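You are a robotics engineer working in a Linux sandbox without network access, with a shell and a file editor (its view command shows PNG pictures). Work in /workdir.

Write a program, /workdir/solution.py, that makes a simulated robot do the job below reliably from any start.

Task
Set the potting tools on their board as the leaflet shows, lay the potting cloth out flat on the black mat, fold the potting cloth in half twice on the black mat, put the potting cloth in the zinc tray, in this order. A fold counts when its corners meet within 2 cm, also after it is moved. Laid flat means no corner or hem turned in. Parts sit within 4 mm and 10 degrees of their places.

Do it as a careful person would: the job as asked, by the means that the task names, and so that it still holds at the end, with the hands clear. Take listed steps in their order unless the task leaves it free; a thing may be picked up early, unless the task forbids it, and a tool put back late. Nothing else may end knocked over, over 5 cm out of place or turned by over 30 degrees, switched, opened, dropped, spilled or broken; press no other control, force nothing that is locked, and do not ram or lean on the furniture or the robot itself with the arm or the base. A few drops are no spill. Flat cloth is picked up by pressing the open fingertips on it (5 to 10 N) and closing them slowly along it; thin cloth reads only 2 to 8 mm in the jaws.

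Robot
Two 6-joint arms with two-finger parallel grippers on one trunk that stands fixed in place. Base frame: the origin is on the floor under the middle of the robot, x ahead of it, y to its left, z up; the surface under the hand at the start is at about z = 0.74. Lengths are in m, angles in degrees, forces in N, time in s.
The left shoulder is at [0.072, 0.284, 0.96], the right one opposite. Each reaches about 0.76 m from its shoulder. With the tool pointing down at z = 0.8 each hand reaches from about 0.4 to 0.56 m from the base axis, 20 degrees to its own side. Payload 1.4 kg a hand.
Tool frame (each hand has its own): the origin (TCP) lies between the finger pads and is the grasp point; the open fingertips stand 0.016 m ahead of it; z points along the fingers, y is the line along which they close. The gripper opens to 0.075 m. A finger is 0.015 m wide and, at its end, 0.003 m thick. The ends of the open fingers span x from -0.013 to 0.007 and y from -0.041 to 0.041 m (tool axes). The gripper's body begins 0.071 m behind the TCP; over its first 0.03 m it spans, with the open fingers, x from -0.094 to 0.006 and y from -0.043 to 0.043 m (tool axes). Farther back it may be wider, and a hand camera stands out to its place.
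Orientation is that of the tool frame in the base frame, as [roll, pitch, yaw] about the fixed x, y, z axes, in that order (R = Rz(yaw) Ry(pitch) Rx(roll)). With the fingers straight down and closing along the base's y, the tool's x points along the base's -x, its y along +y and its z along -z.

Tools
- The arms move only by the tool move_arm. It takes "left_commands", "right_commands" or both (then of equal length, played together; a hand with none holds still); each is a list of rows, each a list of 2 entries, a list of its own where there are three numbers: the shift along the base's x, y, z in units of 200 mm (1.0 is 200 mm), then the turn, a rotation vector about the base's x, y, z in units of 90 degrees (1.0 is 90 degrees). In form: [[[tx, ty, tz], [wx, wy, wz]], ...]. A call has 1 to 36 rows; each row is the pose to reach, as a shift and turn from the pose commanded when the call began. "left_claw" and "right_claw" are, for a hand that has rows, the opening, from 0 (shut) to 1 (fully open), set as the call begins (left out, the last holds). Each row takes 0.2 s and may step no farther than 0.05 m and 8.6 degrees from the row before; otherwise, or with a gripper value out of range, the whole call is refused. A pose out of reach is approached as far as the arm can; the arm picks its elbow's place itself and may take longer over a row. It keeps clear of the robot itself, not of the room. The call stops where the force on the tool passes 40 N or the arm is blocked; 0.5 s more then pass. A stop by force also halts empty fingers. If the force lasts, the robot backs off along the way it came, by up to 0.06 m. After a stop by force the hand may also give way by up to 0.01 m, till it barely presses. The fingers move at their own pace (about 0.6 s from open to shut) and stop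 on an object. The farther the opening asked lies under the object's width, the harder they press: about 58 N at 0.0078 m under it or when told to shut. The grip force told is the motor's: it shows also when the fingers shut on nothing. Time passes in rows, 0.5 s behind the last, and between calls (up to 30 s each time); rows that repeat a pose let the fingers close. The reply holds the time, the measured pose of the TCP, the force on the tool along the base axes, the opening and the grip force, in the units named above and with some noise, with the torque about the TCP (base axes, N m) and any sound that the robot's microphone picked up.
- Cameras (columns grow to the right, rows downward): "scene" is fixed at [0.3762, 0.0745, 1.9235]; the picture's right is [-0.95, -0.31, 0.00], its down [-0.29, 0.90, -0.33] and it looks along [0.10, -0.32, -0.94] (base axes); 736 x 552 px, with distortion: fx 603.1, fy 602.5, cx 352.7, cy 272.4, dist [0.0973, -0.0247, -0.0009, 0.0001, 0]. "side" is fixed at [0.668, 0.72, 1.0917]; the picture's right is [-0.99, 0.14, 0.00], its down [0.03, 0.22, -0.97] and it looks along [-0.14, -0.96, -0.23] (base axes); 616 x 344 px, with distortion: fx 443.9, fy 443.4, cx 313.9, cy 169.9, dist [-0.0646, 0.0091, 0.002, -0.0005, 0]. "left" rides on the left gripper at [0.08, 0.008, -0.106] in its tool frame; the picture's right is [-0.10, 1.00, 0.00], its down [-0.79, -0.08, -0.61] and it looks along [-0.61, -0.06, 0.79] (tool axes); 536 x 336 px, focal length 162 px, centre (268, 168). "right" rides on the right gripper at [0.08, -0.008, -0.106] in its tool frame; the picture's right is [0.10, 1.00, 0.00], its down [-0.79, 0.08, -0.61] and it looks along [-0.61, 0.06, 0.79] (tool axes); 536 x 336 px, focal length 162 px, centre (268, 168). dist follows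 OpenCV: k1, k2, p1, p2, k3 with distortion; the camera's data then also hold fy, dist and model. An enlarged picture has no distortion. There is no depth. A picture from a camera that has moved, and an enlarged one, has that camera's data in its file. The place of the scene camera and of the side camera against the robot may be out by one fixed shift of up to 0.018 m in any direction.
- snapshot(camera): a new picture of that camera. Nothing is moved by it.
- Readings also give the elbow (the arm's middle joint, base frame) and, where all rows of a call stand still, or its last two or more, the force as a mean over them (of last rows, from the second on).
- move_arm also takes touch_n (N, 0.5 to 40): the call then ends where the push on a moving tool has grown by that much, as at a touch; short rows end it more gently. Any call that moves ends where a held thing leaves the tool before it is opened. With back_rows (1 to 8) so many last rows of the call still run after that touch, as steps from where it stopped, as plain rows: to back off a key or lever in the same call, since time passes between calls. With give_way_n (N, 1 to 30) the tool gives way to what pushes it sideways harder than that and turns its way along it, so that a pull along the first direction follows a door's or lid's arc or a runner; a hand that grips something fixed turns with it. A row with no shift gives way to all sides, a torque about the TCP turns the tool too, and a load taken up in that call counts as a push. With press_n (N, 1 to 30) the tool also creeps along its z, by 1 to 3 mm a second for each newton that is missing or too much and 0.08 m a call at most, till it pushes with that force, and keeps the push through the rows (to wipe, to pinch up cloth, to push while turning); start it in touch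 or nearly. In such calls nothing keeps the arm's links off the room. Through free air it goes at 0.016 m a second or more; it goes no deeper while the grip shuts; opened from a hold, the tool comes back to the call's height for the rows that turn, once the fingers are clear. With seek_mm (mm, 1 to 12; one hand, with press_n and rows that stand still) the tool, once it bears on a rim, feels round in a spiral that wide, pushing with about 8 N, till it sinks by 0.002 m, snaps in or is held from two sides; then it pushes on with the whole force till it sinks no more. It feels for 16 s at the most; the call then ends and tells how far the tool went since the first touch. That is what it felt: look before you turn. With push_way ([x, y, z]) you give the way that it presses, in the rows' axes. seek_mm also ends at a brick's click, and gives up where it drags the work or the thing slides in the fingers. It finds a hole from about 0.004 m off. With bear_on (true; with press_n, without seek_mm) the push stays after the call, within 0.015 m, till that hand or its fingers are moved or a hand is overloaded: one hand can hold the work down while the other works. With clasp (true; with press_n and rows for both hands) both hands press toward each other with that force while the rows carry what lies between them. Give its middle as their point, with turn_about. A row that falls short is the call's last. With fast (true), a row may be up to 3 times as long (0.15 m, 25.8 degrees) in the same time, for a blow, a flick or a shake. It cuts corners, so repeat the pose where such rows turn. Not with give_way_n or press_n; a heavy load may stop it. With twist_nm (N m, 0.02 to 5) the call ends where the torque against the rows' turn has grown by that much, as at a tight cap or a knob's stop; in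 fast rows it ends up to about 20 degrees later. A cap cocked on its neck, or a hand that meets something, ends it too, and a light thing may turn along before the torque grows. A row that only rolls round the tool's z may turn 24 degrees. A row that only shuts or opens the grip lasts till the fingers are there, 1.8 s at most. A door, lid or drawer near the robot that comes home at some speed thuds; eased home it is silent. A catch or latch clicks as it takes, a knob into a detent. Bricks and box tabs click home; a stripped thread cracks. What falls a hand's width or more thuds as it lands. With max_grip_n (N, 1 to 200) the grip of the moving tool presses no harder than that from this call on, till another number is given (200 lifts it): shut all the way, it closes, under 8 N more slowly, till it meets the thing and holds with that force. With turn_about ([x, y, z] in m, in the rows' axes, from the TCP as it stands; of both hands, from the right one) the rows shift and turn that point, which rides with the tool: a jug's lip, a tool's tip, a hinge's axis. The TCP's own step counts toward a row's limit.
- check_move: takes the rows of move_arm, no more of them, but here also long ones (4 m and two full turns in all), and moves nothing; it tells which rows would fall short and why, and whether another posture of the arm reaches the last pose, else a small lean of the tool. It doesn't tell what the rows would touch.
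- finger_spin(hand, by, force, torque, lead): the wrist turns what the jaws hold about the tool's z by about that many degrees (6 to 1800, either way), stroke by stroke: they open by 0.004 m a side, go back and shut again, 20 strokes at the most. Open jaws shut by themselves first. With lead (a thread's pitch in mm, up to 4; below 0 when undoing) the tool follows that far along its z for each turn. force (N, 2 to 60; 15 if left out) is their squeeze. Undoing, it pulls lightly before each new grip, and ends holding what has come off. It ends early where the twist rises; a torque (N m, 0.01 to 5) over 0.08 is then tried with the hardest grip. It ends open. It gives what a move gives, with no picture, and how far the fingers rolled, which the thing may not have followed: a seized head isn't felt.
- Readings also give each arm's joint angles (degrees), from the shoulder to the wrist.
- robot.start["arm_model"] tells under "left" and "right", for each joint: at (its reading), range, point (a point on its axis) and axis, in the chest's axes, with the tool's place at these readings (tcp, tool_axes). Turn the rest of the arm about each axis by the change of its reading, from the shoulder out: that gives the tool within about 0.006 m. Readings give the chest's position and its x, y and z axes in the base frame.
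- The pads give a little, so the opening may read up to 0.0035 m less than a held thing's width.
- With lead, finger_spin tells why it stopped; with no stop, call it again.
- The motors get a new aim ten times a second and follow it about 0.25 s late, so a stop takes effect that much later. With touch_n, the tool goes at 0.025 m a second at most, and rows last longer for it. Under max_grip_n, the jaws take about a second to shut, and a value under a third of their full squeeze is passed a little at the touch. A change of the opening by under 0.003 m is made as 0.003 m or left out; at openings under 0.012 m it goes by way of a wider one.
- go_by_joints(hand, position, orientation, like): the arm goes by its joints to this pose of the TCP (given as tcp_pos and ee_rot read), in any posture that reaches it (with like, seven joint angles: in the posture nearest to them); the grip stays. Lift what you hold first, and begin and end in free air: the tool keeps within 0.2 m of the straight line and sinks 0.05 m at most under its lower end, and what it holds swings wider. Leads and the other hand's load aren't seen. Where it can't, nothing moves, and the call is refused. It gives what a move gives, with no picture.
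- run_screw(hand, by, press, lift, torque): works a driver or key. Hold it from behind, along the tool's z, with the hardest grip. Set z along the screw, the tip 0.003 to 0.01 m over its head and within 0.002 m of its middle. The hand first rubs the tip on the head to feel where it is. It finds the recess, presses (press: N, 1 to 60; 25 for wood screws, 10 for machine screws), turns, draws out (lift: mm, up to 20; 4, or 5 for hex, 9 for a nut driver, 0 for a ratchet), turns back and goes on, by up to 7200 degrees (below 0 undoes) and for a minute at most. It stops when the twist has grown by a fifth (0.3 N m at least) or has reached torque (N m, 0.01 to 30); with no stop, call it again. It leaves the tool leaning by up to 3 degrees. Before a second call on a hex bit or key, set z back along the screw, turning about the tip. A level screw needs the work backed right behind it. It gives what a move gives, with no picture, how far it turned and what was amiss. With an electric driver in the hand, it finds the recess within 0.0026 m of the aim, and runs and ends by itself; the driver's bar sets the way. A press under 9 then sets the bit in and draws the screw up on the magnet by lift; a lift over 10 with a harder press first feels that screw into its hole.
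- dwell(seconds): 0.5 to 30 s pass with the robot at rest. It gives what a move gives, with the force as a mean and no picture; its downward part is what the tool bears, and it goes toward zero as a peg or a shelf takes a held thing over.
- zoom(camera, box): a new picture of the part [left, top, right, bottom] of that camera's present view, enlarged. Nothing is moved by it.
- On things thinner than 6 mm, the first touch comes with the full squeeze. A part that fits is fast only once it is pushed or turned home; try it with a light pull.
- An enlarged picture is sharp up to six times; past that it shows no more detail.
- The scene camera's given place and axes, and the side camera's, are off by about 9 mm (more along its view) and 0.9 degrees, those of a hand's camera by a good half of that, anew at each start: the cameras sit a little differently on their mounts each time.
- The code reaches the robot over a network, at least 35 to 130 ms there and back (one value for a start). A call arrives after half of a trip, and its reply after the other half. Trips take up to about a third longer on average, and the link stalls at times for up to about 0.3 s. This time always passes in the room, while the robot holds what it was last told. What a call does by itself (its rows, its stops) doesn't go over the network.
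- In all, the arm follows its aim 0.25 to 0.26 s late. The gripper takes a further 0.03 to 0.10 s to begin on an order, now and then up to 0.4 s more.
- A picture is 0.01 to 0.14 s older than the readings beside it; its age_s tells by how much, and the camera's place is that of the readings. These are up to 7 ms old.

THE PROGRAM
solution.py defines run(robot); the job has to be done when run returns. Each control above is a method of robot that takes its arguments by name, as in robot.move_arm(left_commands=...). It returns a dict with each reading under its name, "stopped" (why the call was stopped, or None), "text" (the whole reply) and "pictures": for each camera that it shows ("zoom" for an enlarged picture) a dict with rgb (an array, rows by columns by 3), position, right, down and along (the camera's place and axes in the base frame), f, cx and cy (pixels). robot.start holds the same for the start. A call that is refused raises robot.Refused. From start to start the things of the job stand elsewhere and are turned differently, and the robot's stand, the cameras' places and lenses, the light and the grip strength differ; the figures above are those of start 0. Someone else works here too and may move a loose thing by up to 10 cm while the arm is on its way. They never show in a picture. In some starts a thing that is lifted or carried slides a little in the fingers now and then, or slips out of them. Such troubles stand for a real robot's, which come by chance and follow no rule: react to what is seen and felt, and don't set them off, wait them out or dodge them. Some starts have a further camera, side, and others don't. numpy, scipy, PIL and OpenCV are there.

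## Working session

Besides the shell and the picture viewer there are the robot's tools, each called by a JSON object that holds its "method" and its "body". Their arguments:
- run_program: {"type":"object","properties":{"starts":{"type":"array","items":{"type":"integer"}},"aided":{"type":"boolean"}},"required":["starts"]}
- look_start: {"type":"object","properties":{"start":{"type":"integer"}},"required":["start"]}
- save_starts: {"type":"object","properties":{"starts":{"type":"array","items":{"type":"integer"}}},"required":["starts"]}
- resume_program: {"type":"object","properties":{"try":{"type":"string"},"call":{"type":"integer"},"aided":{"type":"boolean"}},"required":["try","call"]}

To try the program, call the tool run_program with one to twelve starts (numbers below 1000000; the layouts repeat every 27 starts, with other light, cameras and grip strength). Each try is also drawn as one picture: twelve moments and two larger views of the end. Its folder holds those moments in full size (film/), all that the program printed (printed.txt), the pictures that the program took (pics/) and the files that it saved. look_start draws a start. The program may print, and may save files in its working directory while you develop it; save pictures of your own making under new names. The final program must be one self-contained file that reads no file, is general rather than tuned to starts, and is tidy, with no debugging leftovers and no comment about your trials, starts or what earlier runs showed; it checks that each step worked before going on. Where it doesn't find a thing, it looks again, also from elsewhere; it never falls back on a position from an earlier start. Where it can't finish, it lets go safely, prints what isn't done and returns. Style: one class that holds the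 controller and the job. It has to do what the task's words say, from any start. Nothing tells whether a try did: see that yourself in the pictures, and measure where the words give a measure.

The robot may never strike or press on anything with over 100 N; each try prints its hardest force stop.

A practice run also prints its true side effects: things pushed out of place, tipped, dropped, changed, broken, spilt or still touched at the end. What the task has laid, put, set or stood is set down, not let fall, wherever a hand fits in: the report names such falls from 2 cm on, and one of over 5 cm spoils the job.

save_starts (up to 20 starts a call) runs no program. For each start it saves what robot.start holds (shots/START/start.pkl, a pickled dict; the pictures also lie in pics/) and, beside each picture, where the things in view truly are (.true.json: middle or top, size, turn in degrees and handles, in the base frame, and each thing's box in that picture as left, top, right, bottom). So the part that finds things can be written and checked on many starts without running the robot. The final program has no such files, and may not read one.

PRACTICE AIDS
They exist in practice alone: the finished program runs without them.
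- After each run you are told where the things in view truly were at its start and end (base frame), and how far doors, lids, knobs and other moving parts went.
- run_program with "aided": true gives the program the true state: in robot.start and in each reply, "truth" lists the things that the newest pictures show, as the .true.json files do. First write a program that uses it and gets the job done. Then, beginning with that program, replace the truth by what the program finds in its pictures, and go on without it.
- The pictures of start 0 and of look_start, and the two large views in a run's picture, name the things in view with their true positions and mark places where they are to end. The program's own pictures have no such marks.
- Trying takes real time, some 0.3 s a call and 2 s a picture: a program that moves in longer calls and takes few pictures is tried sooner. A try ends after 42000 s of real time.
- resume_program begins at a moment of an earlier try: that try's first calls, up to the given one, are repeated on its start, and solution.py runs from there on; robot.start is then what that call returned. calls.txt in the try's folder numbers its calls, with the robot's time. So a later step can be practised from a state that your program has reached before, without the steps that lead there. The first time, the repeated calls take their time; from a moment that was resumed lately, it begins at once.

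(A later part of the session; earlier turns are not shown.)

```bash
cd /workdir && cat exp/plib.py exp/qlib.py exp/p2.py exp/devhead.py; ls runs | tail -30
```

```text
import traceback
VIEWS=[]
def tcloth(j): return j.robot.truth.get('potting cloth') if hasattr(j.robot,'truth') else None
def keepv(j,v,tag,**more):
    k='%03d_%s'%(len(VIEWS),tag);VIEWS.append(k)
    pickle.dump(dict(origin=v.origin,tones=v.tones.astype(np.float16),unk=np.packbits(v.unk),rgb=cv2.imencode('.png',v.rgb)[1],truth=tcloth(j),mat=j.mat,tmat=getattr(j.robot,'truth',{}).get('black mat'),scene=j.scene_pose,**more),open('v_%s.pkl'%k,'wb'));return k
def tshort(j):
    t=tcloth(j)
    if not t: return ''
    C=np.array(t['own_corners']);return 'open %.2f tshort %s z %s'%(t['lies_open'],np.round(376-np.linalg.norm(C-np.roll(C,1,0),axis=1)*1e3).astype(int).tolist(),np.round(C[:,2]*1e3-742).astype(int).tolist())
def dev_smooth(j,v,s,astray):
    log('SMOOTH',keepv(j,v,'smooth'),'share %.3f flaw %.0f astray %.0f'%(v.share,s.flaw*1e3,astray*1e3),*[np.round(x*1e3).astype(int).tolist() for x in (s.missing,s.notches,s.short,s.slack[:2])],tshort(j),'t %.0f'%j.reading['clock'])
def dev_round(j,v,g):
    log('ROUND',keepv(j,v,'round',marks=[x.point for x in (g or {}).values()]),'share %.2f'%v.share,g and {h:'%.1f'%x.hem for h,x in g.items()},tshort(j),'t %.0f n %d'%(j.reading['clock'],j.robot.n))
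def dev_near(j,near,view,point): keepv(j,near,'near',point=point)
def dev_hang(j): pass
def dev_laid(j):
    j.robot.snapshot(camera='left');log('   laid',pairs(j))
def pairs(j):
    t=tcloth(j)
    if not t: return ''
    C=np.array(t['own_corners']);return {'%d%d'%(a,b):np.round((C[b]-C[a])*1e3).astype(int).tolist() for a,b in itertools.combinations(range(4),2) if norm(C[a]-C[b])<.12}
def dev_place(j,p): j.flat_truth=true_corners(j).copy();log('   fold: grip %d mid %s way %d %s'%(np.degrees(heading(p.grip.u)),p.middle,np.degrees(heading(p.way)),np.round(p.parts,1)),'tilt',[round(np.degrees(np.arcsin(abs(p.plans[h][-1][2,1])))) for h in HANDS])
def dev_ridge(j,view,place,shifts):
    ref=keepv(j,view,'ref');C0=np.array(j.flat_truth);g=place.grip
    for h in HANDS:
        p=g.middle+SIDE[h]*g.reach*g.u;v=j.look_at_cloth(h,p,.2)
        if v: keepv(j,v,'lift',hand=h,T=j.where(h),ref=ref,point=p,way=place.way,shift=shifts[h],u=g.u)
    log('   hems moved',np.round((true_corners(j)-C0)[:,:2]@place.way*1e3))
def folded_view(j,tag,near=None):
    j.park();j.track_furniture(j.picture('scene'));v=j.look_at_cloth('scene',near);w=j.look_at_cloth('scene',v.middle,.24 if v.share>.35 else .16)
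    log('FOLD',keepv(j,w,tag),'share %.3f'%w.share,pairs(j),'top',(tcloth(j) or {}).get('top_z'),'t %.0f n %d'%(j.reading['clock'],j.robot.n));return w
def offset(j): return j.mat[:2,3]-np.array(j.robot.truth['black mat']['top'][:2]) if 'black mat' in j.robot.truth else np.zeros(2)
def tpose(j,n):
    t=j.robot.truth.get(n);return t and (np.round(np.array(t['centre'][:2])*1e3).tolist(),t['yaw'])
def guarded(f,*a):
    try: return f(*a)
    except Exception: log('CRASH',traceback.format_exc()[-900:])
def dev_strip(j,v,s,flaw,here,best): log('STRIP',keepv(j,v,'strip'),'share %.3f flaw %.0f'%(v.share,flaw*1e3),*[np.round(x*1e3).astype(int).tolist() for x in (s.sides,s.ragged,s.skew)],'facing %d here %.1f/%.1f best %.1f/%.1f swing %d by %s'%(np.degrees(heading(s.facing)),here.cost,here.grip,best.cost,best.grip,np.degrees(best.swing),best.middle-s.middle),pairs(j))
def dev_tray(j,v,m): log('TRAYED',keepv(j,v,'tray'),'share %.3f margin %.0f'%(v.share,m*1e3),pairs(j),'t %.0f n %d'%(j.reading['clock'],j.robot.n))
def dev_packet(j,v,P,swing): log('PACKET',keepv(j,v,'packet'),'share %.3f'%v.share,np.round(P.sides*1e3).astype(int).tolist(),'swing %d'%np.degrees(swing),pairs(j))
def tray_name(j): return 'zinc tray' if 'zinc tray' in j.robot.truth else 'kit tray'
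def dev_stage(j,name,arg=None):
    j.stage=(name,arg)
    if name=='items':
        log('ITEMS',[dev_seat(j,it)[5:] for it in KIT],'intr %.3f %.3f'%(j.intrusion(j.board,BOARD_HALF),j.intrusion(j.tray,TRAY_HALF)),j.strayed('board'),j.strayed('tray'))
    if name in('fold1','fold2'):
        v=folded_view(j,name);sidepic(j,name,np.r_[v.middle,MAT_Z],.13)
    checkpoint(j,name);times(j)
def dev_done(j):
    j.picture('scene');log('END',[dev_seat(j,it)[5:] for it in KIT],j.strayed('board'),j.strayed('tray'),pairs(j));times(j)
def dev_pinch(j,h,T):
    if tcloth(j): log('   corner dist',np.round(np.linalg.norm(true_corners(j)[:,:2]+offset(j)-apply(T,FINGERTIP)[:2],axis=1)*1e3).astype(int).tolist())
class Lay:
    def __init__(s,j,sequel,tilt=SECOND_TILTS):
        s.j=j;closed=j.stage[1]
        v,st=j.arrange_strip(closed);p=j.plan_folds(j.crease_grips(v,st.corners,(0,2),STRIP_INSETS),tilt,sequel)[0];g=p.grip;s.p,s.g,s.poses,s.v,s.st=p,g,g.poses,v,st
        dev_place(j,p);s.end=p.middle+p.way*(HALF_SIDE/2-RIDGE)
        C=true_corners(j);lead=[i for i in range(4) if (C[i,:2]-C[:,:2].mean(0))@p.way>0];trail=[i for i in range(4) if i not in lead]
        s.order=sorted(trail,key=lambda i:-C[i,2])+sorted(lead,key=lambda i:C[i,2]);log('order',s.order)
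        for h,T in s.poses.items(): j.travel(h,shifted(T,.06*UP),FOLD_GAP,still=2)
        shifts={h:j.cloth_shift(h,v,apply(T,FINGERTIP)[:2]) for h,T in s.poses.items()}
        s.at={h:shifted(T,lift_to(shifts[h],0.)) for h,T in s.poses.items()}
        s.closed='left' if g.u@st.facing>0 else 'right';s.open=OTHER[s.closed];log('open hand',s.open)
    def hp(s,h,tag): frame(s.j.picture(h,[198,90,338,190]).rgb,tag)
    def rel(s,tag):
        j,p,g=s.j,s.p,s.g
        j.robot.snapshot(camera='left');C=true_corners(j)+np.r_[offset(j),0];m=(j.tip('left')+j.tip('right'))/2
        r=[[int((c-m)[:2]@p.way*1e3),int((c-m)[:2]@g.u*1e3),int((c[2]-.742)*1e3)] for c in C[s.order]]
        log('  ',tag,'s %d z %d'%((m[:2]-s.end)@p.way*1e3,(m[2]-MAT_Z)*1e3),[int(np.degrees(math.atan2(-j.where(h)[:2,2]@p.way,-j.where(h)[2,2]))) for h in HANDS],str(r).replace(', ',' '),'MAX %d'%max([0,*misfit(j).values()]),[round(j.gap(h)*1e3,1) for h in HANDS]);return np.array(r)
    def go(s,route,step=.03):
        j,p,g=s.j,s.p,s.g
        route=[(*r,0,0,0)[:5] for r in route]
        for a,z,t,w,e in route:
            R={h:[np.r_[s.end+a*p.way+(w+SIDE[h]*(g.reach+e))*g.u,MAT_Z+z]] for h in HANDS}
            starts={h:s.acc[h][-1] for h in HANDS} if getattr(s,'acc',None) else {h:j.where(h) for h in HANDS}
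            plans,c=j.plan_routes(starts,R,{h:[turn(math.radians(t)*lift_to(across(p.way),0.))@s.poses[h][:3,:3]] for h in HANDS},creased=True)
            if c>=50: s.acc=None;return log('no plan',c,a,z,t)
            s.acc={h:(s.acc[h] if getattr(s,'acc',None) else [])+plans[h] for h in HANDS}
        j.follow(s.acc,step,free=False);s.acc=None;return True
    def pic(s,tag):
        j=s.j;m=(j.tip('left')+j.tip('right'))/2;sidepic(j,tag,np.r_[m[:2]-.05*s.p.way,MAT_Z+.07],.13)
C=[(-.22,.18),(-.14,.15),(-.105,.129),(-.065,.094),(-.02,.035),(0,.010)]
def run(robot):
    j=PottingJob(Counted(robot));j.keep=0;j.robot._cap[0]=1150
    guarded(body,j);times(j)
def body(j):
    j.take_bearings();j.clear_board();j.clear_tray();checkpoint(j,'begin');times(j)
    closed=j.fold_once()
    if closed is None: return
    dev_stage(j,'fold1',closed);j.robot._cap[0]=j.reading['clock']+450
    v,st=j.arrange_strip(closed);dev_stage(j,'strip',st.facing);second(j)
def second(j):
    s=Lay(j,lambda way:way[0])
    j.pinch(s.at,FOLD_GAP,.012,.003);s.rel('lift')
    if min(map(j.gap,HANDS))<.003: return
    s.go([((s.g.middle-s.end)@s.p.way,.22,0,(s.g.middle-s.end)@s.g.u)])
    for t,e in ((0,0),(70,45),(52,45)):
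        n='t%d/%d'%(t,e)
        if not s.go([(-.1,.21,t),(-.24,.2,t)]): continue
        if s.rel(n+' hang')[:,0].max()>100: return
        s.go([(a,z,t) for a,z in C[:4]]+[(a,z,e) for a,z in C[4:]]);s.rel(n+' END')
    s.go([(0.001,.009,10)]);s.rel('upright')
    j.release_crease(HANDS);v=folded_view(j,'fold2');sidepic(j,'fold2',np.r_[v.middle,MAT_Z],.13)


import pickle, time, glob, os
from PIL import Image
np.set_printoptions(precision=3, suppress=True, linewidth=200)
LOG = open('dev.txt', 'w')
def log(*a):
    print(*a, file=LOG); LOG.flush()
def slim(cam):
    return {k: v for k, v in vars(cam).items() if k not in ('image', 'tones', 'maps')}
def things(r):
    return {t['name']: t for t in r['truth']}
class Counted:
    def __init__(s, robot):
        s._cap = [3200]; s._r = robot; s.start = robot.start; s.Refused = robot.Refused; s.n = 0; s.real = {}; s.truth = {t['name']: t for t in robot.start.get('truth', [])}
    def __getattr__(s, k):
        f = getattr(s._r, k)
        def g(**a):
            s.n += 1
            t0 = time.time(); r = f(**a); key = k + ('P' if 'press_n' in a else ''); s.real[key] = s.real.get(key, 0) + time.time() - t0
            if r.get('clock',0)>getattr(s,'_cap',[1e9])[0]: s._cap[0]+=60;raise TimeoutError
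            if r.get('truth'): s.truth.update({t['name']: t for t in r['truth']})
            if r.get('stopped'): log('   [stop]', s.n, r['stopped'][:70])
            if 'short' in r.get('text',''): i=r['text'].index('short');log('   [short]',s.n,r['text'][max(0,i-80):i+120].replace('\n',' '))
            return r
        return g
def ck_key(r): return 'ck_%.1f_%.3f_%.3f' % (r['clock'], r['left_tcp_pos'][0], r['right_tcp_pos'][1])
def checkpoint(j, name=''):
    j.reading = j.robot.dwell(seconds=0.5)
    d = {k: v for k, v in vars(j).items() if k not in ('robot', 'reading', 'sightings')}
    d['_n'] = j.robot.n; d['_pos'] = (j.reading['clock'], j.reading['left_tcp_pos'], j.reading['right_tcp_pos'])
    pickle.dump(d, open('ck_%d.pkl' % j.robot.n, 'wb')); log('CHECKPOINT', name, 'call', j.robot.n, 'clock', j.reading['clock'])
def restore(robot):
    r = robot.start; best = None
    for f in sorted(glob.glob('/workdir/runs/*/ck_*.pkl'))[::-1][:400]:
        d = pickle.load(open(f, 'rb')); c, l, rr = d['_pos']
        e = abs(c - r['clock']) * .01 + norm(np.subtract(l, r['left_tcp_pos'])) + norm(np.subtract(rr, r['right_tcp_pos']))
        if best is None or e < best[0]: best = (e, d, f)
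        if e < 3e-4: break
    log('restored', best[2], best[0])
    j = PottingJob.__new__(PottingJob); vars(j).update(best[1]); j.robot = Counted(robot); j.robot.n = j._n; j.reading = r
    j.aim_lost=dict.fromkeys(HANDS,True);vars(j).setdefault('rolls',{});vars(j).setdefault('handled',set())
    if j.band['left'].ndim==1: j.band={h:np.tile(FRICTION_BAND,(2,1)) for h in HANDS}
    return j
def ortho_view(cam, T, half, res):
    xs = np.arange(-half, half, res) + res / 2
    X, Y = np.meshgrid(xs, xs[::-1]); return sample(cam.rgb, project(cam, apply(T, np.stack([X, Y, 0 * X], -1))))
def box_round(cam, P, margin=8):
    u = project(cam, P); lo = u.min(0) - margin; hi = u.max(0) + margin; h, w = cam.rgb.shape[:2]
    return [max(0, lo[0]), max(0, lo[1]), min(w, hi[0]), min(h, hi[1])]
FRAMES = []
def frame(im, label=''):
    im = np.ascontiguousarray(im); cv2.putText(im, str(label), (4, 16), 0, .55, (255, 255, 0), 1)
    Image.fromarray(im).save('f_%03d.png' % len(FRAMES)); FRAMES.append(label)
035_start7
035_start9
036_start0
037_start1
038_start9
039_start1
040_start1
041_start1
042_start1
043_start1
044_start27
044_start30
044_start32
044_start37
045_start10
045_start18
045_start19
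045_start21
045_start24
045_start25
045_start29
045_start31
046_start21
047_start21
048_start21
049_start21
050_start17
050_start18
050_start21
050_start24
```

```bash
cd /workdir && for s in 24 25 31 10 18 19 21 29; do echo "== $s"; grep -E "STAGE|stage|packet|tray" runs/045_start$s/dev.txt | cut -c1-230 | head -14; done
```

```text
== 24
   tray moved [-2.5  2.5]
   tray moved [ 2.5 -2.5]
   tray moved [-2.5  2.5]
   tray moved [ 2.5 -2.5]
   tray moved [-2.5  2.5]
   tray moved [0. 0.]
   tray moved [0. 0.]
SMOOTH 003_smooth share 0.908 flaw 47 astray 67 [6, 3, 2, 25] [10, 0, 20, 2] [47, 10, 16, 2] [38, 16] open 0.90 tshort [35, 14, 9, 49] z [1, 1, 1, 1] t 1237
SMOOTH 004_smooth share 1.012 flaw 11 astray 56 [11, 5, 2, 2] [4, 0, 3, 4] [-11, 6, 2, -2] [-7, 4] open 0.99 tshort [6, 5, 7, 6] z [1, 1, -1, 1] t 1259
SMOOTH 005_smooth share 1.005 flaw 6 astray 14 [3, 3, 2, 2] [0, 1, 3, 0] [2, 0, 0, 6] [-2, 7] open 1.00 tshort [9, 1, 1, 8] z [1, 1, 1, 1] t 1279
   tray moved [0. 0.]
   tray moved [0. 0.]
   tray moved [0. 0.]
   tray moved [0. 0.]
== 25
   tray moved [ 0.  -2.5]
   tray moved [2.5 0. ]
   drag tray right [ 17. -25.  -0.] cost 0.7
   tray moved [ 12.5 -25. ]
   tray moved [ 2.5 -5. ]
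   tray moved [-2.5  5. ]
SMOOTH 008_smooth share 0.894 flaw 50 astray 134 [50, 2, 3, 2] [48, 0, 5, 28] [50, 12, 10, -47] [-30, 52] open 0.87 tshort [9, 15, 71, 20] z [1, -1, 0, 1] t 1912
SMOOTH 009_smooth share 0.984 flaw 10 astray 53 [3, 2, 3, 3] [4, 0, 5, 4] [6, 4, 9, 10] [11, 9] open 0.98 tshort [10, 8, 6, 13] z [1, -1, 1, 1] t 1937
SMOOTH 010_smooth share 0.992 flaw 8 astray 28 [3, 3, 3, 2] [0, 0, 2, 5] [6, 3, 2, 7] [11, 2] open 0.99 tshort [3, 7, 10, 9] z [1, 1, 1, 1] t 1951
SMOOTH 011_smooth share 0.981 flaw 14 astray 13 [3, 3, 3, 3] [3, 0, 4, 5] [7, -1, 0, 14] [5, 10] open 0.97 tshort [3, 5, 9, 16] z [1, 1, 1, 1] t 1970
SMOOTH 012_smooth share 0.987 flaw 8 astray 13 [3, 3, 4, 2] [3, 0, 4, 7] [2, -1, 0, 8] [-3, 10] open 0.98 tshort [3, 5, 4, 11] z [1, 1, 1, 1] t 1991
SMOOTH 013_smooth share 1.004 flaw 6 astray 2 [3, 3, 3, 2] [3, 0, 2, 6] [-1, 2, 1, -1] [0, 0] open 1.00 tshort [2, 7, 3, 2] z [1, 1, 1, 1] t 2004
   tray moved [2.5 2.5]
   tray moved [-2.5 -2.5]
== 31
   tray moved [2.5 0. ]
   tray moved [-5.  0.]
   tray moved [0.  2.5]
   tray moved [2.5 2.5]
   tray moved [-5.  0.]
   tray moved [5. 0.]
   tray moved [-5.  0.]
   tray moved [5. 0.]
   tray moved [-5.  0.]
   tray moved [-2.5 -2.5]
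   tray moved [2.5 2.5]
   tray moved [5. 0.]
   drag tray right [  30. -106.   -0.] cost 0.8
   tray moved [  25. -110.]
== 10
   tray moved [ 0.  -2.5]
   tray moved [0.  2.5]
   tray moved [ 0.  -2.5]
   tray moved [0.  2.5]
   tray moved [ 0.  -2.5]
   tray moved [0.  2.5]
   drag tray right [  6. -80.  -0.] cost 1.7
   tray moved [  0. -85.]
   tray moved [0. 0.]
   tray moved [0. 0.]
SMOOTH 015_smooth share 0.963 flaw 31 astray 85 [4, 2, 10, 4] [2, 2, 4, 2] [9, 31, 1, 2] [11, 20] open 0.96 tshort [38, 8, 7, 12] z [1, 4, 1, 0] t 1745
SMOOTH 016_smooth share 0.973 flaw 18 astray 25 [5, 3, 1, 2] [2, 2, 0, 2] [10, 18, 3, 7] [24, 3] open 0.97 tshort [20, 16, 12, 5] z [1, 5, 1, 1] t 1764
SMOOTH 017_smooth share 0.999 flaw 5 astray 31 [4, 2, 2, 2] [2, 1, 1, 0] [4, 5, 1, 4] [3, 7] open 0.99 tshort [6, 9, 9, 5] z [1, 4, 1, 3] t 1785
SMOOTH 018_smooth share 1.000 flaw 10 astray 10 [4, 3, 2, 2] [0, 1, 0, 0] [2, 10, 0, 0] [1, 7] open 0.99 tshort [12, 6, 4, 3] z [1, 4, 1, 3] t 1806
== 18
   tray moved [0. 0.]
   tray moved [ 0.  -2.5]
   tray moved [0.  2.5]
   tray moved [ 0.  -2.5]
   tray moved [ 0.  -2.5]
   tray moved [0. 0.]
   tray moved [0.  2.5]
   tray moved [ 0.  -2.5]
   tray moved [0. 0.]
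   tray moved [ 0.  -2.5]
SMOOTH 006_smooth share 0.959 flaw 36 astray 53 [2, 0, 13, 36] [0, 0, 8, 9] [14, 19, 12, 1] [23, 11] open 0.96 tshort [34, 43, 41, 11] z [2, 1, 15, 5] t 1427
SMOOTH 007_smooth share 0.982 flaw 34 astray 47 [3, 1, 1, 34] [0, 5, 5, 7] [13, 15, -4, 1] [16, 2] open 0.98 tshort [16, 39, 42, 10] z [8, 1, 14, 6] t 1442
SMOOTH 008_smooth share 0.983 flaw 33 astray 59 [2, 1, 1, 33] [0, 8, 5, 6] [6, 8, -1, 4] [16, -3] open 0.99 tshort [9, 41, 43, 5] z [9, 1, 15, 0] t 1466
   tray moved [0.  2.5]
== 19
   tray moved [-5. -5.]
   tray moved [2.5 2.5]
   drag tray right [ -61. -103.   -0.] cost 1.3
   tray moved [-60. -95.]
   tray moved [ 2.5 -5. ]
   tray moved [-2.5  5. ]
SMOOTH 016_smooth share 0.944 flaw 35 astray 70 [3, 10, 3, 4] [4, 13, 7, 1] [1, 35, 11, 3] [34, 3] open 0.94 tshort [18, 12, 6, 47] z [7, 1, 1, 8] t 2056
SMOOTH 017_smooth share 0.987 flaw 11 astray 28 [4, 10, 2, 2] [4, 9, 0, 1] [1, 11, 3, 1] [7, 4] open 0.98 tshort [14, 5, 3, 27] z [6, 2, 1, 22] t 2077
SMOOTH 018_smooth share 0.990 flaw 7 astray 22 [3, 6, 3, 2] [2, 6, 0, 1] [5, 7, 3, 4] [6, 7] open 0.98 tshort [15, 9, 7, 18] z [7, 2, 1, 24] t 2100
SMOOTH 019_smooth share 0.973 flaw 19 astray 25 [3, 1, 2, 3] [2, 8, 1, 1] [11, 19, -2, 1] [16, 4] open 0.96 tshort [9, 5, 13, 24] z [4, 2, 2, 21] t 2120
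SMOOTH 020_smooth share 0.974 flaw 13 astray 21 [3, 1, 2, 3] [4, 7, 0, 0] [7, 8, 3, 8] [19, 0] open 0.97 tshort [16, 12, 8, 16] z [5, 2, 1, 24] t 2144
SMOOTH 021_smooth share 0.998 flaw 9 astray 27 [3, 2, 2, 3] [0, 7, 0, 0] [0, 9, 0, 0] [6, 0] open 0.99 tshort [13, 4, 2, 16] z [5, 2, 1, 24] t 2164
SMOOTH 022_smooth share 0.997 flaw 10 astray 34 [4, 2, 2, 3] [1, 7, 0, 1] [1, 10, 0, 0] [7, 1] open 0.99 tshort [12, 4, 4, 19] z [5, 2, 1, 24] t 2185
SMOOTH 023_smooth share 0.973 flaw 13 astray 19 [3, 2, 3, 3] [2, 9, 1, 1] [9, 13, -3, 2] [17, -2] open 0.96 tshort [10, 7, 11, 20] z [4, 2, 1, 22] t 2203
== 21
   tray moved [0. 0.]
   tray moved [0. 0.]
SMOOTH 004_smooth share 0.953 flaw 22 astray 47 [14, 2, 3, 12] [8, 0, 0, 1] [22, 7, 13, 8] [21, 15] open 0.95 tshort [9, 31, 35, 13] z [1, 1, 8, 13] t 954
SMOOTH 005_smooth share 0.990 flaw 8 astray 19 [4, 3, 4, 3] [0, 1, 4, 5] [-4, 3, 7, 8] [10, 1] open 0.98 tshort [6, 12, 14, 3] z [1, 1, 1, 11] t 976
SMOOTH 006_smooth share 0.991 flaw 8 astray 26 [4, 3, 4, 3] [0, 2, 3, 5] [-5, 6, 8, 2] [2, 6] open 0.99 tshort [8, 13, 7, 3] z [1, 1, 1, 12] t 996
SMOOTH 007_smooth share 0.986 flaw 8 astray 19 [4, 3, 4, 3] [0, 2, 5, 5] [-4, 1, 5, 8] [-2, 9] open 0.98 tshort [4, 12, 14, 5] z [3, 1, 1, 11] t 1015
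SMOOTH 008_smooth share 1.000 flaw 6 astray 16 [3, 3, 3, 3] [0, 2, 3, 6] [-4, 0, -3, 5] [3, -4] open 0.99 tshort [4, 2, 9, 4] z [2, 1, 1, 11] t 1030
   tray moved [-2.5 -2.5]
   tray moved [5. 0.]
PACKET 024_packet share 0.265 [193, 205, 187, 190] swing 5 {'01': [-17, 0, 3], '02': [-4, -2, -8], '03': [24, -9, -8], '12': [13, -2, -11], '13': [41, -9, -11], '23': [28, -7, 0]}
TRAYED 026_tray share 0.270 margin -2 {'01': [-16, 2, 3], '02': [-3, 4, -8], '03': [22, 2, -8], '12': [13, 2, -11], '13': [38, 0, -11], '23': [25, -2, 0]} t 1210 n 769
TRAYED 027_tray share 0.270 margin 27 {'01': [-15, -4, 3], '02': [-4, 3, -8], '03': [19, 11, -8], '12': [11, 7, -11], '13': [34, 15, -11], '23': [23, 8, 0]} t 1230 n 783
== 29
   tray moved [0.  2.5]
   tray moved [ 0.  -2.5]
   tray moved [0. 0.]
   tray moved [0. 0.]
   tray moved [0. 0.]
   drag tray right [-22. -56.  -0.] cost 1.1
   tray moved [-25. -50.]
   tray moved [-2.5  2.5]
   tray moved [0. 0.]
SMOOTH 001_smooth share 0.870 flaw 53 astray 105 [2, 15, 31, 2] [5, 1, 24, 12] [53, 9, 19, 5] [50, 12] open 0.87 tshort [34, 24, 74, 76] z [1, 1, -1, 20] t 990
SMOOTH 002_smooth share 0.891 flaw 45 astray 54 [3, 10, 10, 10] [4, 2, 1, 9] [45, 1, 36, 1] [28, 30] open 0.89 tshort [25, 42, 73, 25] z [1, 1, 1, 14] t 1014
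SMOOTH 003_smooth share 0.911 flaw 49 astray 63 [3, 8, 8, 3] [1, 4, 0, 13] [49, 5, 8, 7] [41, 9] open 0.91 tshort [19, 33, 70, 30] z [1, 1, 1, 14] t 1037
SMOOTH 004_smooth share 0.931 flaw 49 astray 74 [2, 9, 10, 4] [1, 2, 0, 11] [49, -6, 0, 6] [29, 7] open 0.93 tshort [15, 29, 69, 20] z [1, 1, 1, 14] t 1056
   tray moved [ 2.5 -2.5]
```

```bash
cd /workdir && for s in 24 25 31 21; do echo "== $s"; sed -n '/CHECKPOINT flat/,$p' runs/045_start$s/dev.txt | grep -E "FOLD|PACKET|TRAYED|pinch|laid|fold:|hems|CRASH|Error" | cut -c1-220 | head -22; done; for r in 048 049; do echo == $r; cut -c1-200 runs/${r}_start21/dev.txt | grep -vE "shift|again" | head -30; done
```

```text
== 24
   fold: grip 91 mid [0.4   0.135] way -178 [0.  0.  5.9] tilt [23, 31]
   pinch left lean 0 0.0026 [[-1, 1, 2], [-2, 0, 2], [-1, 1, 2]]
   pinch right lean 0 0.0026 [[1, 1, 2], [0, 2, 0], [-1, 1, 0]]
   hems moved [-21.  22.  21. -21.]
   laid {'01': [2, 2, 1], '23': [-3, -6, -1]}
FOLD 011_fold1 share 0.511 {'01': [2, 2, 1], '23': [-3, -6, -1]} top 0.75 t 1333 n 899
   fold: grip 50 mid [0.414 0.107] way -39 [0.7 0.4 3.6] tilt [15, 0]
   pinch left lean 20 0.0022 [[2, 0, 7], [2, 1, 5], [-3, 4, 5]]
   pinch right lean 28 0.0038 [[1, 3, 5], [0, 3, 4], [1, 3, 4]]
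   hems moved [  8.  17. -23. -12.]
   laid {'01': [57, 66, 0], '02': [79, 55, 0], '03': [-10, -55, 0], '12': [22, -11, 0]}
FOLD 020_fold2 share 0.280 {'01': [56, 66, 0], '02': [78, 56, 0], '03': [-10, -55, 0], '12': [22, -10, 0]} top 0.783 t 1438 n 960
PACKET 021_packet share 0.285 [180, 173, 248, 223] swing 4 {'01': [56, 66, 0], '02': [78, 56, 0], '03': [-10, -55, 0], '12': [22, -10, 0]}
PACKET 023_packet share 0.287 [178, 177, 246, 221] swing 4 {'01': [57, 63, 0], '02': [79, 56, 0], '03': [-9, -55, 0], '12': [22, -7, 0]}
PACKET 025_packet share 0.288 [178, 179, 247, 220] swing 4 {'01': [59, 61, 0], '02': [80, 54, 0], '03': [-8, -56, 0], '12': [21, -7, 0]}
   laid {'01': [113, 26, -7], '03': [-6, 24, -9], '12': [44, 29, -2], '13': [-119, -2, -2]}
TRAYED 027_tray share 0.323 margin -6 {'01': [114, 26, -4], '03': [-5, 23, -6], '12': [43, 29, -2], '13': [-119, -3, -2]} t 1521 n 1009
TRAYED 028_tray share 0.321 margin 4 {'01': [112, -30, -4], '03': [6, 24, -6], '12': [50, 6, -2], '13': [-106, 54, -2]} t 1538 n 1020
TRAYED 029_tray share 0.319 margin 16 {'01': [104, -48, -5], '03': [9, 22, -7], '12': [51, -3, -2], '13': [-95, 70, -2]} t 1556 n 1033
== 25
   fold: grip 87 mid [0.39  0.247] way 177 [0.  0.1 6.2] tilt [31, 30]
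   pinch left lean 0 0.0025 [[0, 0, 2], [0, 0, 1], [-2, -1, 1]]
   pinch right lean 0 0.0025 [[-1, -2, 2], [-2, -2, 0], [0, -3, 1]]
   hems moved [ 24.  20. -21. -19.]
   laid {'03': [0, 2, -2], '12': [0, -2, -2]}
FOLD 019_fold1 share 0.511 {'03': [0, 2, -2], '12': [0, -2, -2]} top 0.751 t 2052 n 1379
   fold: grip 48 mid [0.376 0.191] way -41 [0.8 0.6 3.7] tilt [7, 0]
   pinch left lean 16 0.004 [[0, 0, 5], [1, 1, 3], [-3, 1, 3]]
   pinch right lean 32 0.0035 [[0, 2, 6], [0, 0, 4], [1, 1, 4]]
   hems moved [ 18. -29. -27.  16.]
   laid {'01': [21, -11, -3], '02': [4, -1, -3], '03': [1, 3, -2], '12': [-17, 10, 0], '13': [-20, 14, 1], '23': [-3, 4, 1]}
FOLD 028_fold2 share 0.254 {'01': [21, -11, -3], '02': [3, -1, -3], '03': [1, 2, -2], '12': [-18, 10, 0], '13': [-20, 13, 1], '23': [-2, 3, 1]} top 0.764 t 2149 n 1439
PACKET 029_packet share 0.260 [188, 193, 194, 189] swing 26 {'01': [21, -11, -3], '02': [3, -1, -3], '03': [1, 2, -2], '12': [-18, 10, 0], '13': [-20, 13, 1], '23': [-2, 3, 1]}
PACKET 030_packet share 0.260 [187, 194, 193, 190] swing 0 {'01': [23, -1, -3], '02': [3, 0, -3], '03': [0, 3, -2], '12': [-20, 1, 0], '13': [-23, 4, 1], '23': [-3, 3, 1]}
   laid {'01': [19, 3, -5], '02': [1, 3, -5], '03': [-3, 3, -2], '12': [-18, 0, 0], '13': [-22, 0, 3], '23': [-4, 0, 3]}
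TRAYED 032_tray share 0.256 margin 1 {'01': [19, 2, -4], '02': [1, 2, -4], '03': [-3, 3, -3], '12': [-18, 0, 0], '13': [-22, 1, 1], '23': [-4, 1, 1]} t 2203 n 1471
TRAYED 033_tray share 0.257 margin 28 {'01': [18, -5, -4], '02': [2, 3, -4], '03': [-1, 5, -2], '12': [-16, 8, 0], '13': [-19, 10, 2], '23': [-3, 2, 2]} t 2225 n 1484
== 31
   fold: grip 90 mid [0.468 0.097] way -179 [0.1 0.5 6.2] tilt [23, 31]
   pinch right lean 0 0.002 [[2, 1, 3], [3, 0, 0], [3, 1, 0]]
   pinch left lean 0 0.0 [[-1, -2, 3], [-1, -2, 2], [-1, -5, 2]]
   pinch left lean 0 0.0025 [[0, 0, 3], [0, 0, 2], [0, -2, 2]]
   fold: grip 91 mid [0.454 0.083] way -178 [0.2 0.6 5.9] tilt [23, 23]
   fold: grip 91 mid [0.454 0.083] way -178 [0.2 0.6 6. ] tilt [23, 23]
   fold: grip 91 mid [0.454 0.083] way -178 [0.2 0.6 6. ] tilt [23, 23]
   fold: grip 91 mid [0.454 0.083] way -178 [0.2 0.6 5.9] tilt [23, 23]
   fold: grip 91 mid [0.454 0.083] way -178 [0.2 0.6 5.9] tilt [23, 23]
   fold: grip 91 mid [0.454 0.083] way -178 [0.2 0.6 6. ] tilt [23, 23]
   fold: grip 91 mid [0.454 0.083] way -178 [0.2 0.6 6. ] tilt [23, 23]
   fold: grip 91 mid [0.454 0.083] way -178 [0.2 0.6 5.9] tilt [23, 23]
   fold: grip 91 mid [0.454 0.083] way -178 [0.2 0.6 6. ] tilt [23, 23]
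   fold: grip 91 mid [0.468 0.097] way -178 [0.2 0.6 6.2] tilt [23, 23]
   fold: grip 91 mid [0.454 0.083] way -178 [0.2 0.6 5.9] tilt [23, 23]
   fold: grip 91 mid [0.454 0.083] way -178 [0.2 0.6 5.9] tilt [23, 23]
   fold: grip 91 mid [0.454 0.083] way -178 [0.2 0.6 5.9] tilt [23, 23]
   fold: grip 91 mid [0.454 0.083] way -178 [0.2 0.6 6. ] tilt [23, 23]
   fold: grip 91 mid [0.454 0.083] way -178 [0.2 0.6 6. ] tilt [23, 23]
== 21
   fold: grip 90 mid [0.401 0.188] way -179 [0.2 0.5 5.8] tilt [23, 31]
   pinch left lean 16 0.0026 [[-1, -1, 4], [-1, -1, 3], [-5, 0, 3]]
   pinch right lean 8 0.0025 [[1, 0, 2], [0, 0, 1], [-2, 0, 1]]
   hems moved [ 28. -18. -23.  22.]
   laid {'01': [-1, 4, 0], '23': [-2, -1, 9]}
FOLD 014_fold1 share 0.511 {'01': [-1, 4, 0], '23': [-2, 0, 9]} top 0.755 t 1086 n 688
   fold: grip 49 mid [0.415 0.146] way -40 [0.8 0.5 3.5] tilt [7, 0]
   pinch left lean 16 0.0031 [[1, -1, 5], [1, 0, 2], [-1, 1, 3]]
   pinch right lean 32 0.0034 [[1, 2, 4], [2, 2, 3], [3, 4, 3]]
   hems moved [ 20.  22. -21. -35.]
   laid {'01': [-16, 0, 3], '02': [-3, -2, -8], '03': [25, -9, -8], '12': [13, -2, -11], '13': [41, -9, -11], '23': [28, -7, 0]}
FOLD 023_fold2 share 0.260 {'01': [-17, 0, 3], '02': [-4, -2, -8], '03': [24, -9, -8], '12': [13, -2, -11], '13': [41, -9, -11], '23': [28, -7, 0]} top 0.777 t 1180 n 748
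PACKET 024_packet share 0.265 [193, 205, 187, 190] swing 5 {'01': [-17, 0, 3], '02': [-4, -2, -8], '03': [24, -9, -8], '12': [13, -2, -11], '13': [41, -9, -11], '23': [28, -7, 0]}
   laid {'01': [-16, 2, 3], '02': [-3, 4, -8], '03': [22, 2, -8], '12': [13, 2, -11], '13': [38, 0, -11], '23': [25, -2, 0]}
TRAYED 026_tray share 0.270 margin -2 {'01': [-16, 2, 3], '02': [-3, 4, -8], '03': [22, 2, -8], '12': [13, 2, -11], '13': [38, 0, -11], '23': [25, -2, 0]} t 1210 n 769
TRAYED 027_tray share 0.270 margin 27 {'01': [-15, -4, 3], '02': [-4, 3, -8], '03': [19, 11, -8], '12': [11, 7, -11], '13': [34, 15, -11], '23': [23, 8, 0]} t 1230 n 783
== 048
restored /workdir/runs/045_start21/ck_719.pkl 0.000531662479035585
   board share 0.98 [-0.  0.]
STRIP 000_strip share 0.513 flaw 3 [378, 190, 381, 190] [2, 2, 2, 1] 4 facing -129 here 2.0/0.9 best 1.2/0.8 swing 40 by [ 0.004 -0.035] {'01': [-2, 3, 0], '23': [-1, -1, 10]}
   stroke left [ 64. 113.   0.] 27 [[1, 0, 4], [0, 0, 3], [67, 105, 3]]
   board share 0.98 [0.1 0. ]
   tray moved [0. 0.]
STRIP 001_strip share 0.514 flaw 1 [382, 192, 376, 189] [1, 1, 1, 1] 1 facing -107 here 1.6/0.7 best 1.2/0.8 swing 20 by [-0.055 -0.064] {'01': [-4, 2, 0], '23': [1, -1, 9]}
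   fold: grip 73 mid [0.415 0.174] way 163 [ 0.8 -3.9  3.3] tilt [0, 0]
order [3, 2, 0, 1]
open hand left
   down s -137 z 2 [0, 0] [[-187 91 10] [-186 92 1] [182 96 9] [185 97 9]] MAX 9 [49.4, 49.5]
   grip6 s -135 z 2 [0, 0] [[-166 93 13] [-165 95 3] [161 93 9] [166 94 9]] MAX 10 [5.0, 4.0]
   grip25 s -136 z 2 [0, 0] [[-165 93 13] [-165 95 3] [162 93 9] [166 94 9]] MAX 10 [4.4, 3.4]
   lift s -136 z 15 [0, 0] [[-164 93 13] [-164 94 3] [163 91 9] [166 92 9]] MAX 10 [4.4, 3.3]
   t0/0 hang s -239 z 199 [29, 17] [[-27 103 44] [-12 101 34] [12 99 37] [10 94 33]] MAX 41 [4.3, 3.3]
   t0/0 touch s -140 z 152 [8, 7] [[-59 91 15] [-53 93 1] [-3 91 1] [-26 71 1]] MAX 58 [4.2, 3.1]
   t0/0 mid s -65 z 93 [-7, -7] [[-124 97 11] [-126 96 1] [-76 99 1] [-97 74 1]] MAX 50 [4.2, 3.1]
   t0/0 END s -1 z 13 [-14, -14] [[-167 96 12] [-167 97 2] [-134 100 1] [-143 75 1]] MAX 34 [4.1, 3.1]
   t45/0 hang s -239 z 198 [44, 44] [[-29 88 40] [-13 86 27] [19 96 36] [2 82 34]] MAX 49 [3.9, 3.1]
   t45/0 touch s -138 z 150 [29, 43] [[-69 80 17] [-68 82 1] [-37 96 1] [-46 71 1]] MAX 39 [3.9, 3.1]
   t45/0 mid s -63 z 92 [29, 43] [[-126 81 17] [-132 80 5] [-104 93 1] [-109 70 1]] MAX 31 [3.9, 3.1]
   t45/0 END s -1 z 15 [33, 30] [[-169 85 16] [-175 84 5] [-150 97 1] [-156 73 1]] MAX 29 [3.9, 3.1]
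   t90/0 hang s -238 z 196 [73, 71] [[-40 90 49] [-30 85 31] [0 96 32] [-9 86 39]] MAX 44 [3.9, 3.1]
   t90/0 touch s -139 z 147 [73, 77] [[-71 81 18] [-77 76 1] [-49 90 1] [-53 69 1]] MAX 31 [3.9, 3.1]
   t90/0 mid s -63 z 93 [74, 68] [[-114 84 19] [-130 76 10] [-105 91 1] [-108 70 1]] MAX 30 [3.9, 3.1]
   t90/0 END s 1 z 14 [55, 34] [[-163 83 20] [-180 77 9] [-157 90 1] [-159 69 1]] MAX 27 [3.9, 3.0]
   t100/-20 hang s -237 z 197 [85, 81] [[-39 101 66] [-29 98 45] [-7 104 43] [-9 91 47]] MAX 39 [3.9, 3.0]
   t100/-20 touch s -136 z 129 [85, 88] [[-70 94 16] [-77 97 1] [-35 104 1] [-59 76 1]] MAX 42 [3.9, 3.0]
   t100/-20 mid s -59 z 75 [78, 70] [[-123 90 16] [-140 87 5] [-101 98 1] [-122 68 1]] MAX 40 [3.9, 3.0]
   t100/-20 END s -3 z 17 [56, 33] [[-164 86 16] [-181 84 4] [-149 94 1] [-161 65 1]] MAX 33 [3.7, 3.0]
== 049
restored /workdir/runs/045_start21/ck_719.pkl 0.000531662479035585
   board share 0.98 [-0.  0.]
STRIP 000_strip share 0.513 flaw 3 [378, 190, 381, 190] [2, 2, 2, 1] 4 facing -129 here 2.0/0.9 best 1.2/0.8 swing 40 by [ 0.004 -0.035] {'01': [-2, 3, 0], '23': [-1, -1, 10]}
   stroke left [ 64. 113.   0.] 27 [[3, -1, 5], [2, 0, 4], [71, 110, 3]]
   board share 0.98 [ 0.1 -0. ]
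   tray moved [0. 0.]
STRIP 001_strip share 0.514 flaw 2 [382, 192, 376, 189] [1, 1, 1, 1] 2 facing -105 here 1.6/0.7 best 1.2/0.8 swing 10 by [-0.057 -0.065] {'01': [-3, 2, 0], '23': [2, -1, 7]}
iron left 4.440892098500626e-16
iron left 4.440892098500626e-16
iron left 4.440892098500626e-16
iron right 114.09149432994798
   board share 0.98 [-0.  -0.1]
   tray moved [0. 0.]
STRIP 002_strip share 0.513 flaw 1 [381, 192, 376, 189] [1, 1, 1, 1] 2 facing -105 here 1.6/0.7 best 1.2/0.8 swing 10 by [-0.056 -0.066] {'01': [-3, 2, 0], '23': [1, -1, 7]}
   fold: grip 74 mid [0.373 0.146] way 164 [ 0.8 -3.9  3.1] tilt [7, 0]
order [3, 2, 0, 1]
open hand left
   pinch left lean 28 0.006 [[-2, 0, 6], [-2, 1, 4], [-5, 0, 4]]
   pinch right lean 24 0.0033 [[1, 0, 5], [1, -1, 3], [-1, 0, 3]]
   lift s -167 z 15 [-1, 0] [[-165 95 12] [-164 95 3] [163 90 9] [167 90 9]] MAX 9 [6.0, 3.3]
   t45/0 hang s -239 z 199 [37, 24] [[-12 95 36] [2 95 28] [19 96 31] [17 91 28]] MAX 32 [5.8, 3.3]
   t45/0 mid s -61 z 93 [31, 28] [[-122 91 19] [-127 88 7] [-104 93 1] [-106 71 1]] MAX 31 [5.8, 3.3]
   t45/0 END s 0 z 14 [32, 22] [[-168 92 17] [-173 90 7] [-150 95 1] [-153 73 1]] MAX 30 [5.8, 3.3]
   t0/0 hang s -238 z 198 [29, 19] [[-31 97 39] [-15 99 31] [4 100 34] [1 90 34]] MAX 36 [5.8, 3.3]
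   t0/0 mid s -63 z 91 [-15, -7] [[-128 91 11] [-127 91 4] [-95 94 1] [-104 73 1]] MAX 35 [5.5, 3.2]
   t0/0 END s -2 z 16 [-20, -7] [[-170 91 11] [-168 92 3] [-140 95 1] [-146 73 1]] MAX 32 [5.5, 3.2]
   t70/0 hang s -238 z 196 [53, 53] [[-32 85 36] [-20 83 23] [5 90 27] [2 79 24]] MAX 39 [5.0, 3.2]
   t70/0 mid s -61 z 92 [53, 53] [[-128 84 18] [-136 81 8] [-113 91 1] [-116 71 1]] MAX 26 [5.0, 3.2]
   t70/0 END s -2 z 16 [40, 23] [[-172 76 19] [-180 73 8] [-160 84 1] [-161 64 1]] MAX 25 [5.0, 3.2]
   board share 0.98 [-0.   0.1]
```

```bash
cd /workdir && for r in 040 041 042 043; do echo == $r; cut -c1-190 runs/${r}_start1/dev.txt | grep -E "END|order|lift|hang|FOLD|laid|hems|fold:" | head -24; done
```

```text
== 040
   fold: grip 87 mid [0.434 0.085] way 177 [0.1 0.2 5.2] tilt [23, 31]
   hems moved [ 24.  22. -19. -19.]
   laid {'03': [-4, 0, -1], '12': [-1, 3, -2]}
FOLD 005_fold1 share 0.512 {'03': [-4, 0, -1], '12': [-1, 3, -2]} top 0.75 t 1197 n 724
   fold: grip 48 mid [0.42  0.099] way -41 [1.2 1.  5.3] tilt [7, 0]
   hems moved [ 18. -24. -22.  18.]
   laid {'01': [29, -12, -3], '02': [3, -5, -3], '03': [1, -2, -2], '12': [-26, 7, 0], '13': [-28, 10, 1], '23': [-2, 3, 1]}
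FOLD 014_fold2 share 0.255 {'01': [29, -12, -2], '02': [3, -5, -2], '03': [1, -2, -1], '12': [-26, 7, 0], '13': [-28, 10, 1], '23': [-2, 3, 1]} top 0.77 t 1308 n 783
   laid {'01': [29, -10, -3], '02': [3, -2, -3], '03': [0, -1, -2], '12': [-26, 8, 0], '13': [-29, 9, 1], '23': [-3, 1, 1]}
   laid {'01': [26, -6, -3], '02': [1, -1, -3], '03': [-1, -1, -2], '12': [-25, 5, 0], '13': [-27, 5, 1], '23': [-2, 0, 1]}
== 041
   laid z 9 [[-167, 97, 2], [-139, 107, 1], [-157, 100, 1], [-165, 97, 1]] MAX 29
   laid z 8 [[-165, 98, 3], [-138, 107, 1], [-160, 101, 1], [-164, 97, 1]] MAX 28
   laid z 9 [[-166, 97, 3], [-140, 104, 1], [-161, 100, 1], [-165, 95, 1]] MAX 26
   laid z 9 [[-167, 97, 2], [-139, 105, 1], [-160, 99, 1], [-165, 94, 1]] MAX 29
   laid z 9 [[-166, 98, 2], [-139, 106, 1], [-159, 102, 1], [-164, 97, 1]] MAX 28
   laid z 8 [[-166, 97, 2], [-140, 104, 1], [-161, 99, 1], [-165, 96, 1]] MAX 26
   laid z 9 [[-165, 97, 3], [-140, 105, 1], [-160, 101, 1], [-164, 97, 1]] MAX 26
   laid z 9 [[-165, 99, 3], [-138, 106, 1], [-161, 101, 1], [-164, 96, 1]] MAX 29
   laid z 9 [[-167, 95, 3], [-142, 102, 1], [-164, 97, 1], [-167, 93, 1]] MAX 27
FOLD 004_fold2 share 0.258 {'01': [26, -5, -2], '02': [4, 0, -2], '03': [-1, -2, -2], '12': [-22, 5, 0], '13': [-27, 3, 0], '23': [-5, -2, 0]} top 0.762 t 1420 n 853
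   laid {'01': [25, -7, -2], '02': [4, 0, -2], '03': [-1, -2, -2], '12': [-21, 7, 0], '13': [-26, 5, 0], '23': [-5, -2, 0]}
   laid {'01': [25, -2, -3], '02': [5, 1, -3], '03': [0, -1, -3], '12': [-20, 3, 0], '13': [-25, 1, 0], '23': [-5, -2, 0]}
== 042
   lift z 63 [[-145, 87, 2], [147, 90, 4], [148, 88, 3], [-145, 85, 1]] MAX 2
   lift z 102 [[-111, 90, 2], [116, 93, 3], [117, 91, 2], [-111, 88, 1]] MAX 2
   lift z 133 [[-70, 95, 3], [72, 97, 2], [73, 96, 1], [-70, 93, 1]] MAX 3
   lift z 163 [[-31, 94, 2], [30, 95, 2], [32, 94, 1], [-30, 91, 1]] MAX 64
   lift z 192 [[-9, 97, 22], [12, 103, 32], [5, 96, 21], [0, 93, 21]] MAX 25
   lift z 220 [[-10, 90, 47], [12, 97, 56], [5, 90, 46], [1, 86, 45]] MAX 26
   laid z 17 [[146, 89, 1], [157, 90, 7], [165, 87, 7], [160, 81, 4]] MAX 20
   laid z 18 [[131, 104, 1], [154, 98, 6], [159, 95, 5], [154, 95, 1]] MAX 30
FOLD 004_fold2 share 0.258 {'01': [23, 5, 5], '02': [29, 4, 5], '03': [25, 2, 0], '12': [6, -1, 0], '13': [2, -3, -5], '23': [-4, -2, -5]} top 0.766 t 1390 n 862
== 043
FOLD 004_fold2 share 0.261 {'01': [29, -6, -2], '02': [15, 2, -2], '03': [1, -1, -2], '12': [-14, 8, 0], '13': [-28, 5, 0], '23': [-14, -3, 0]} top 0.767 t 1442 n 851
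```

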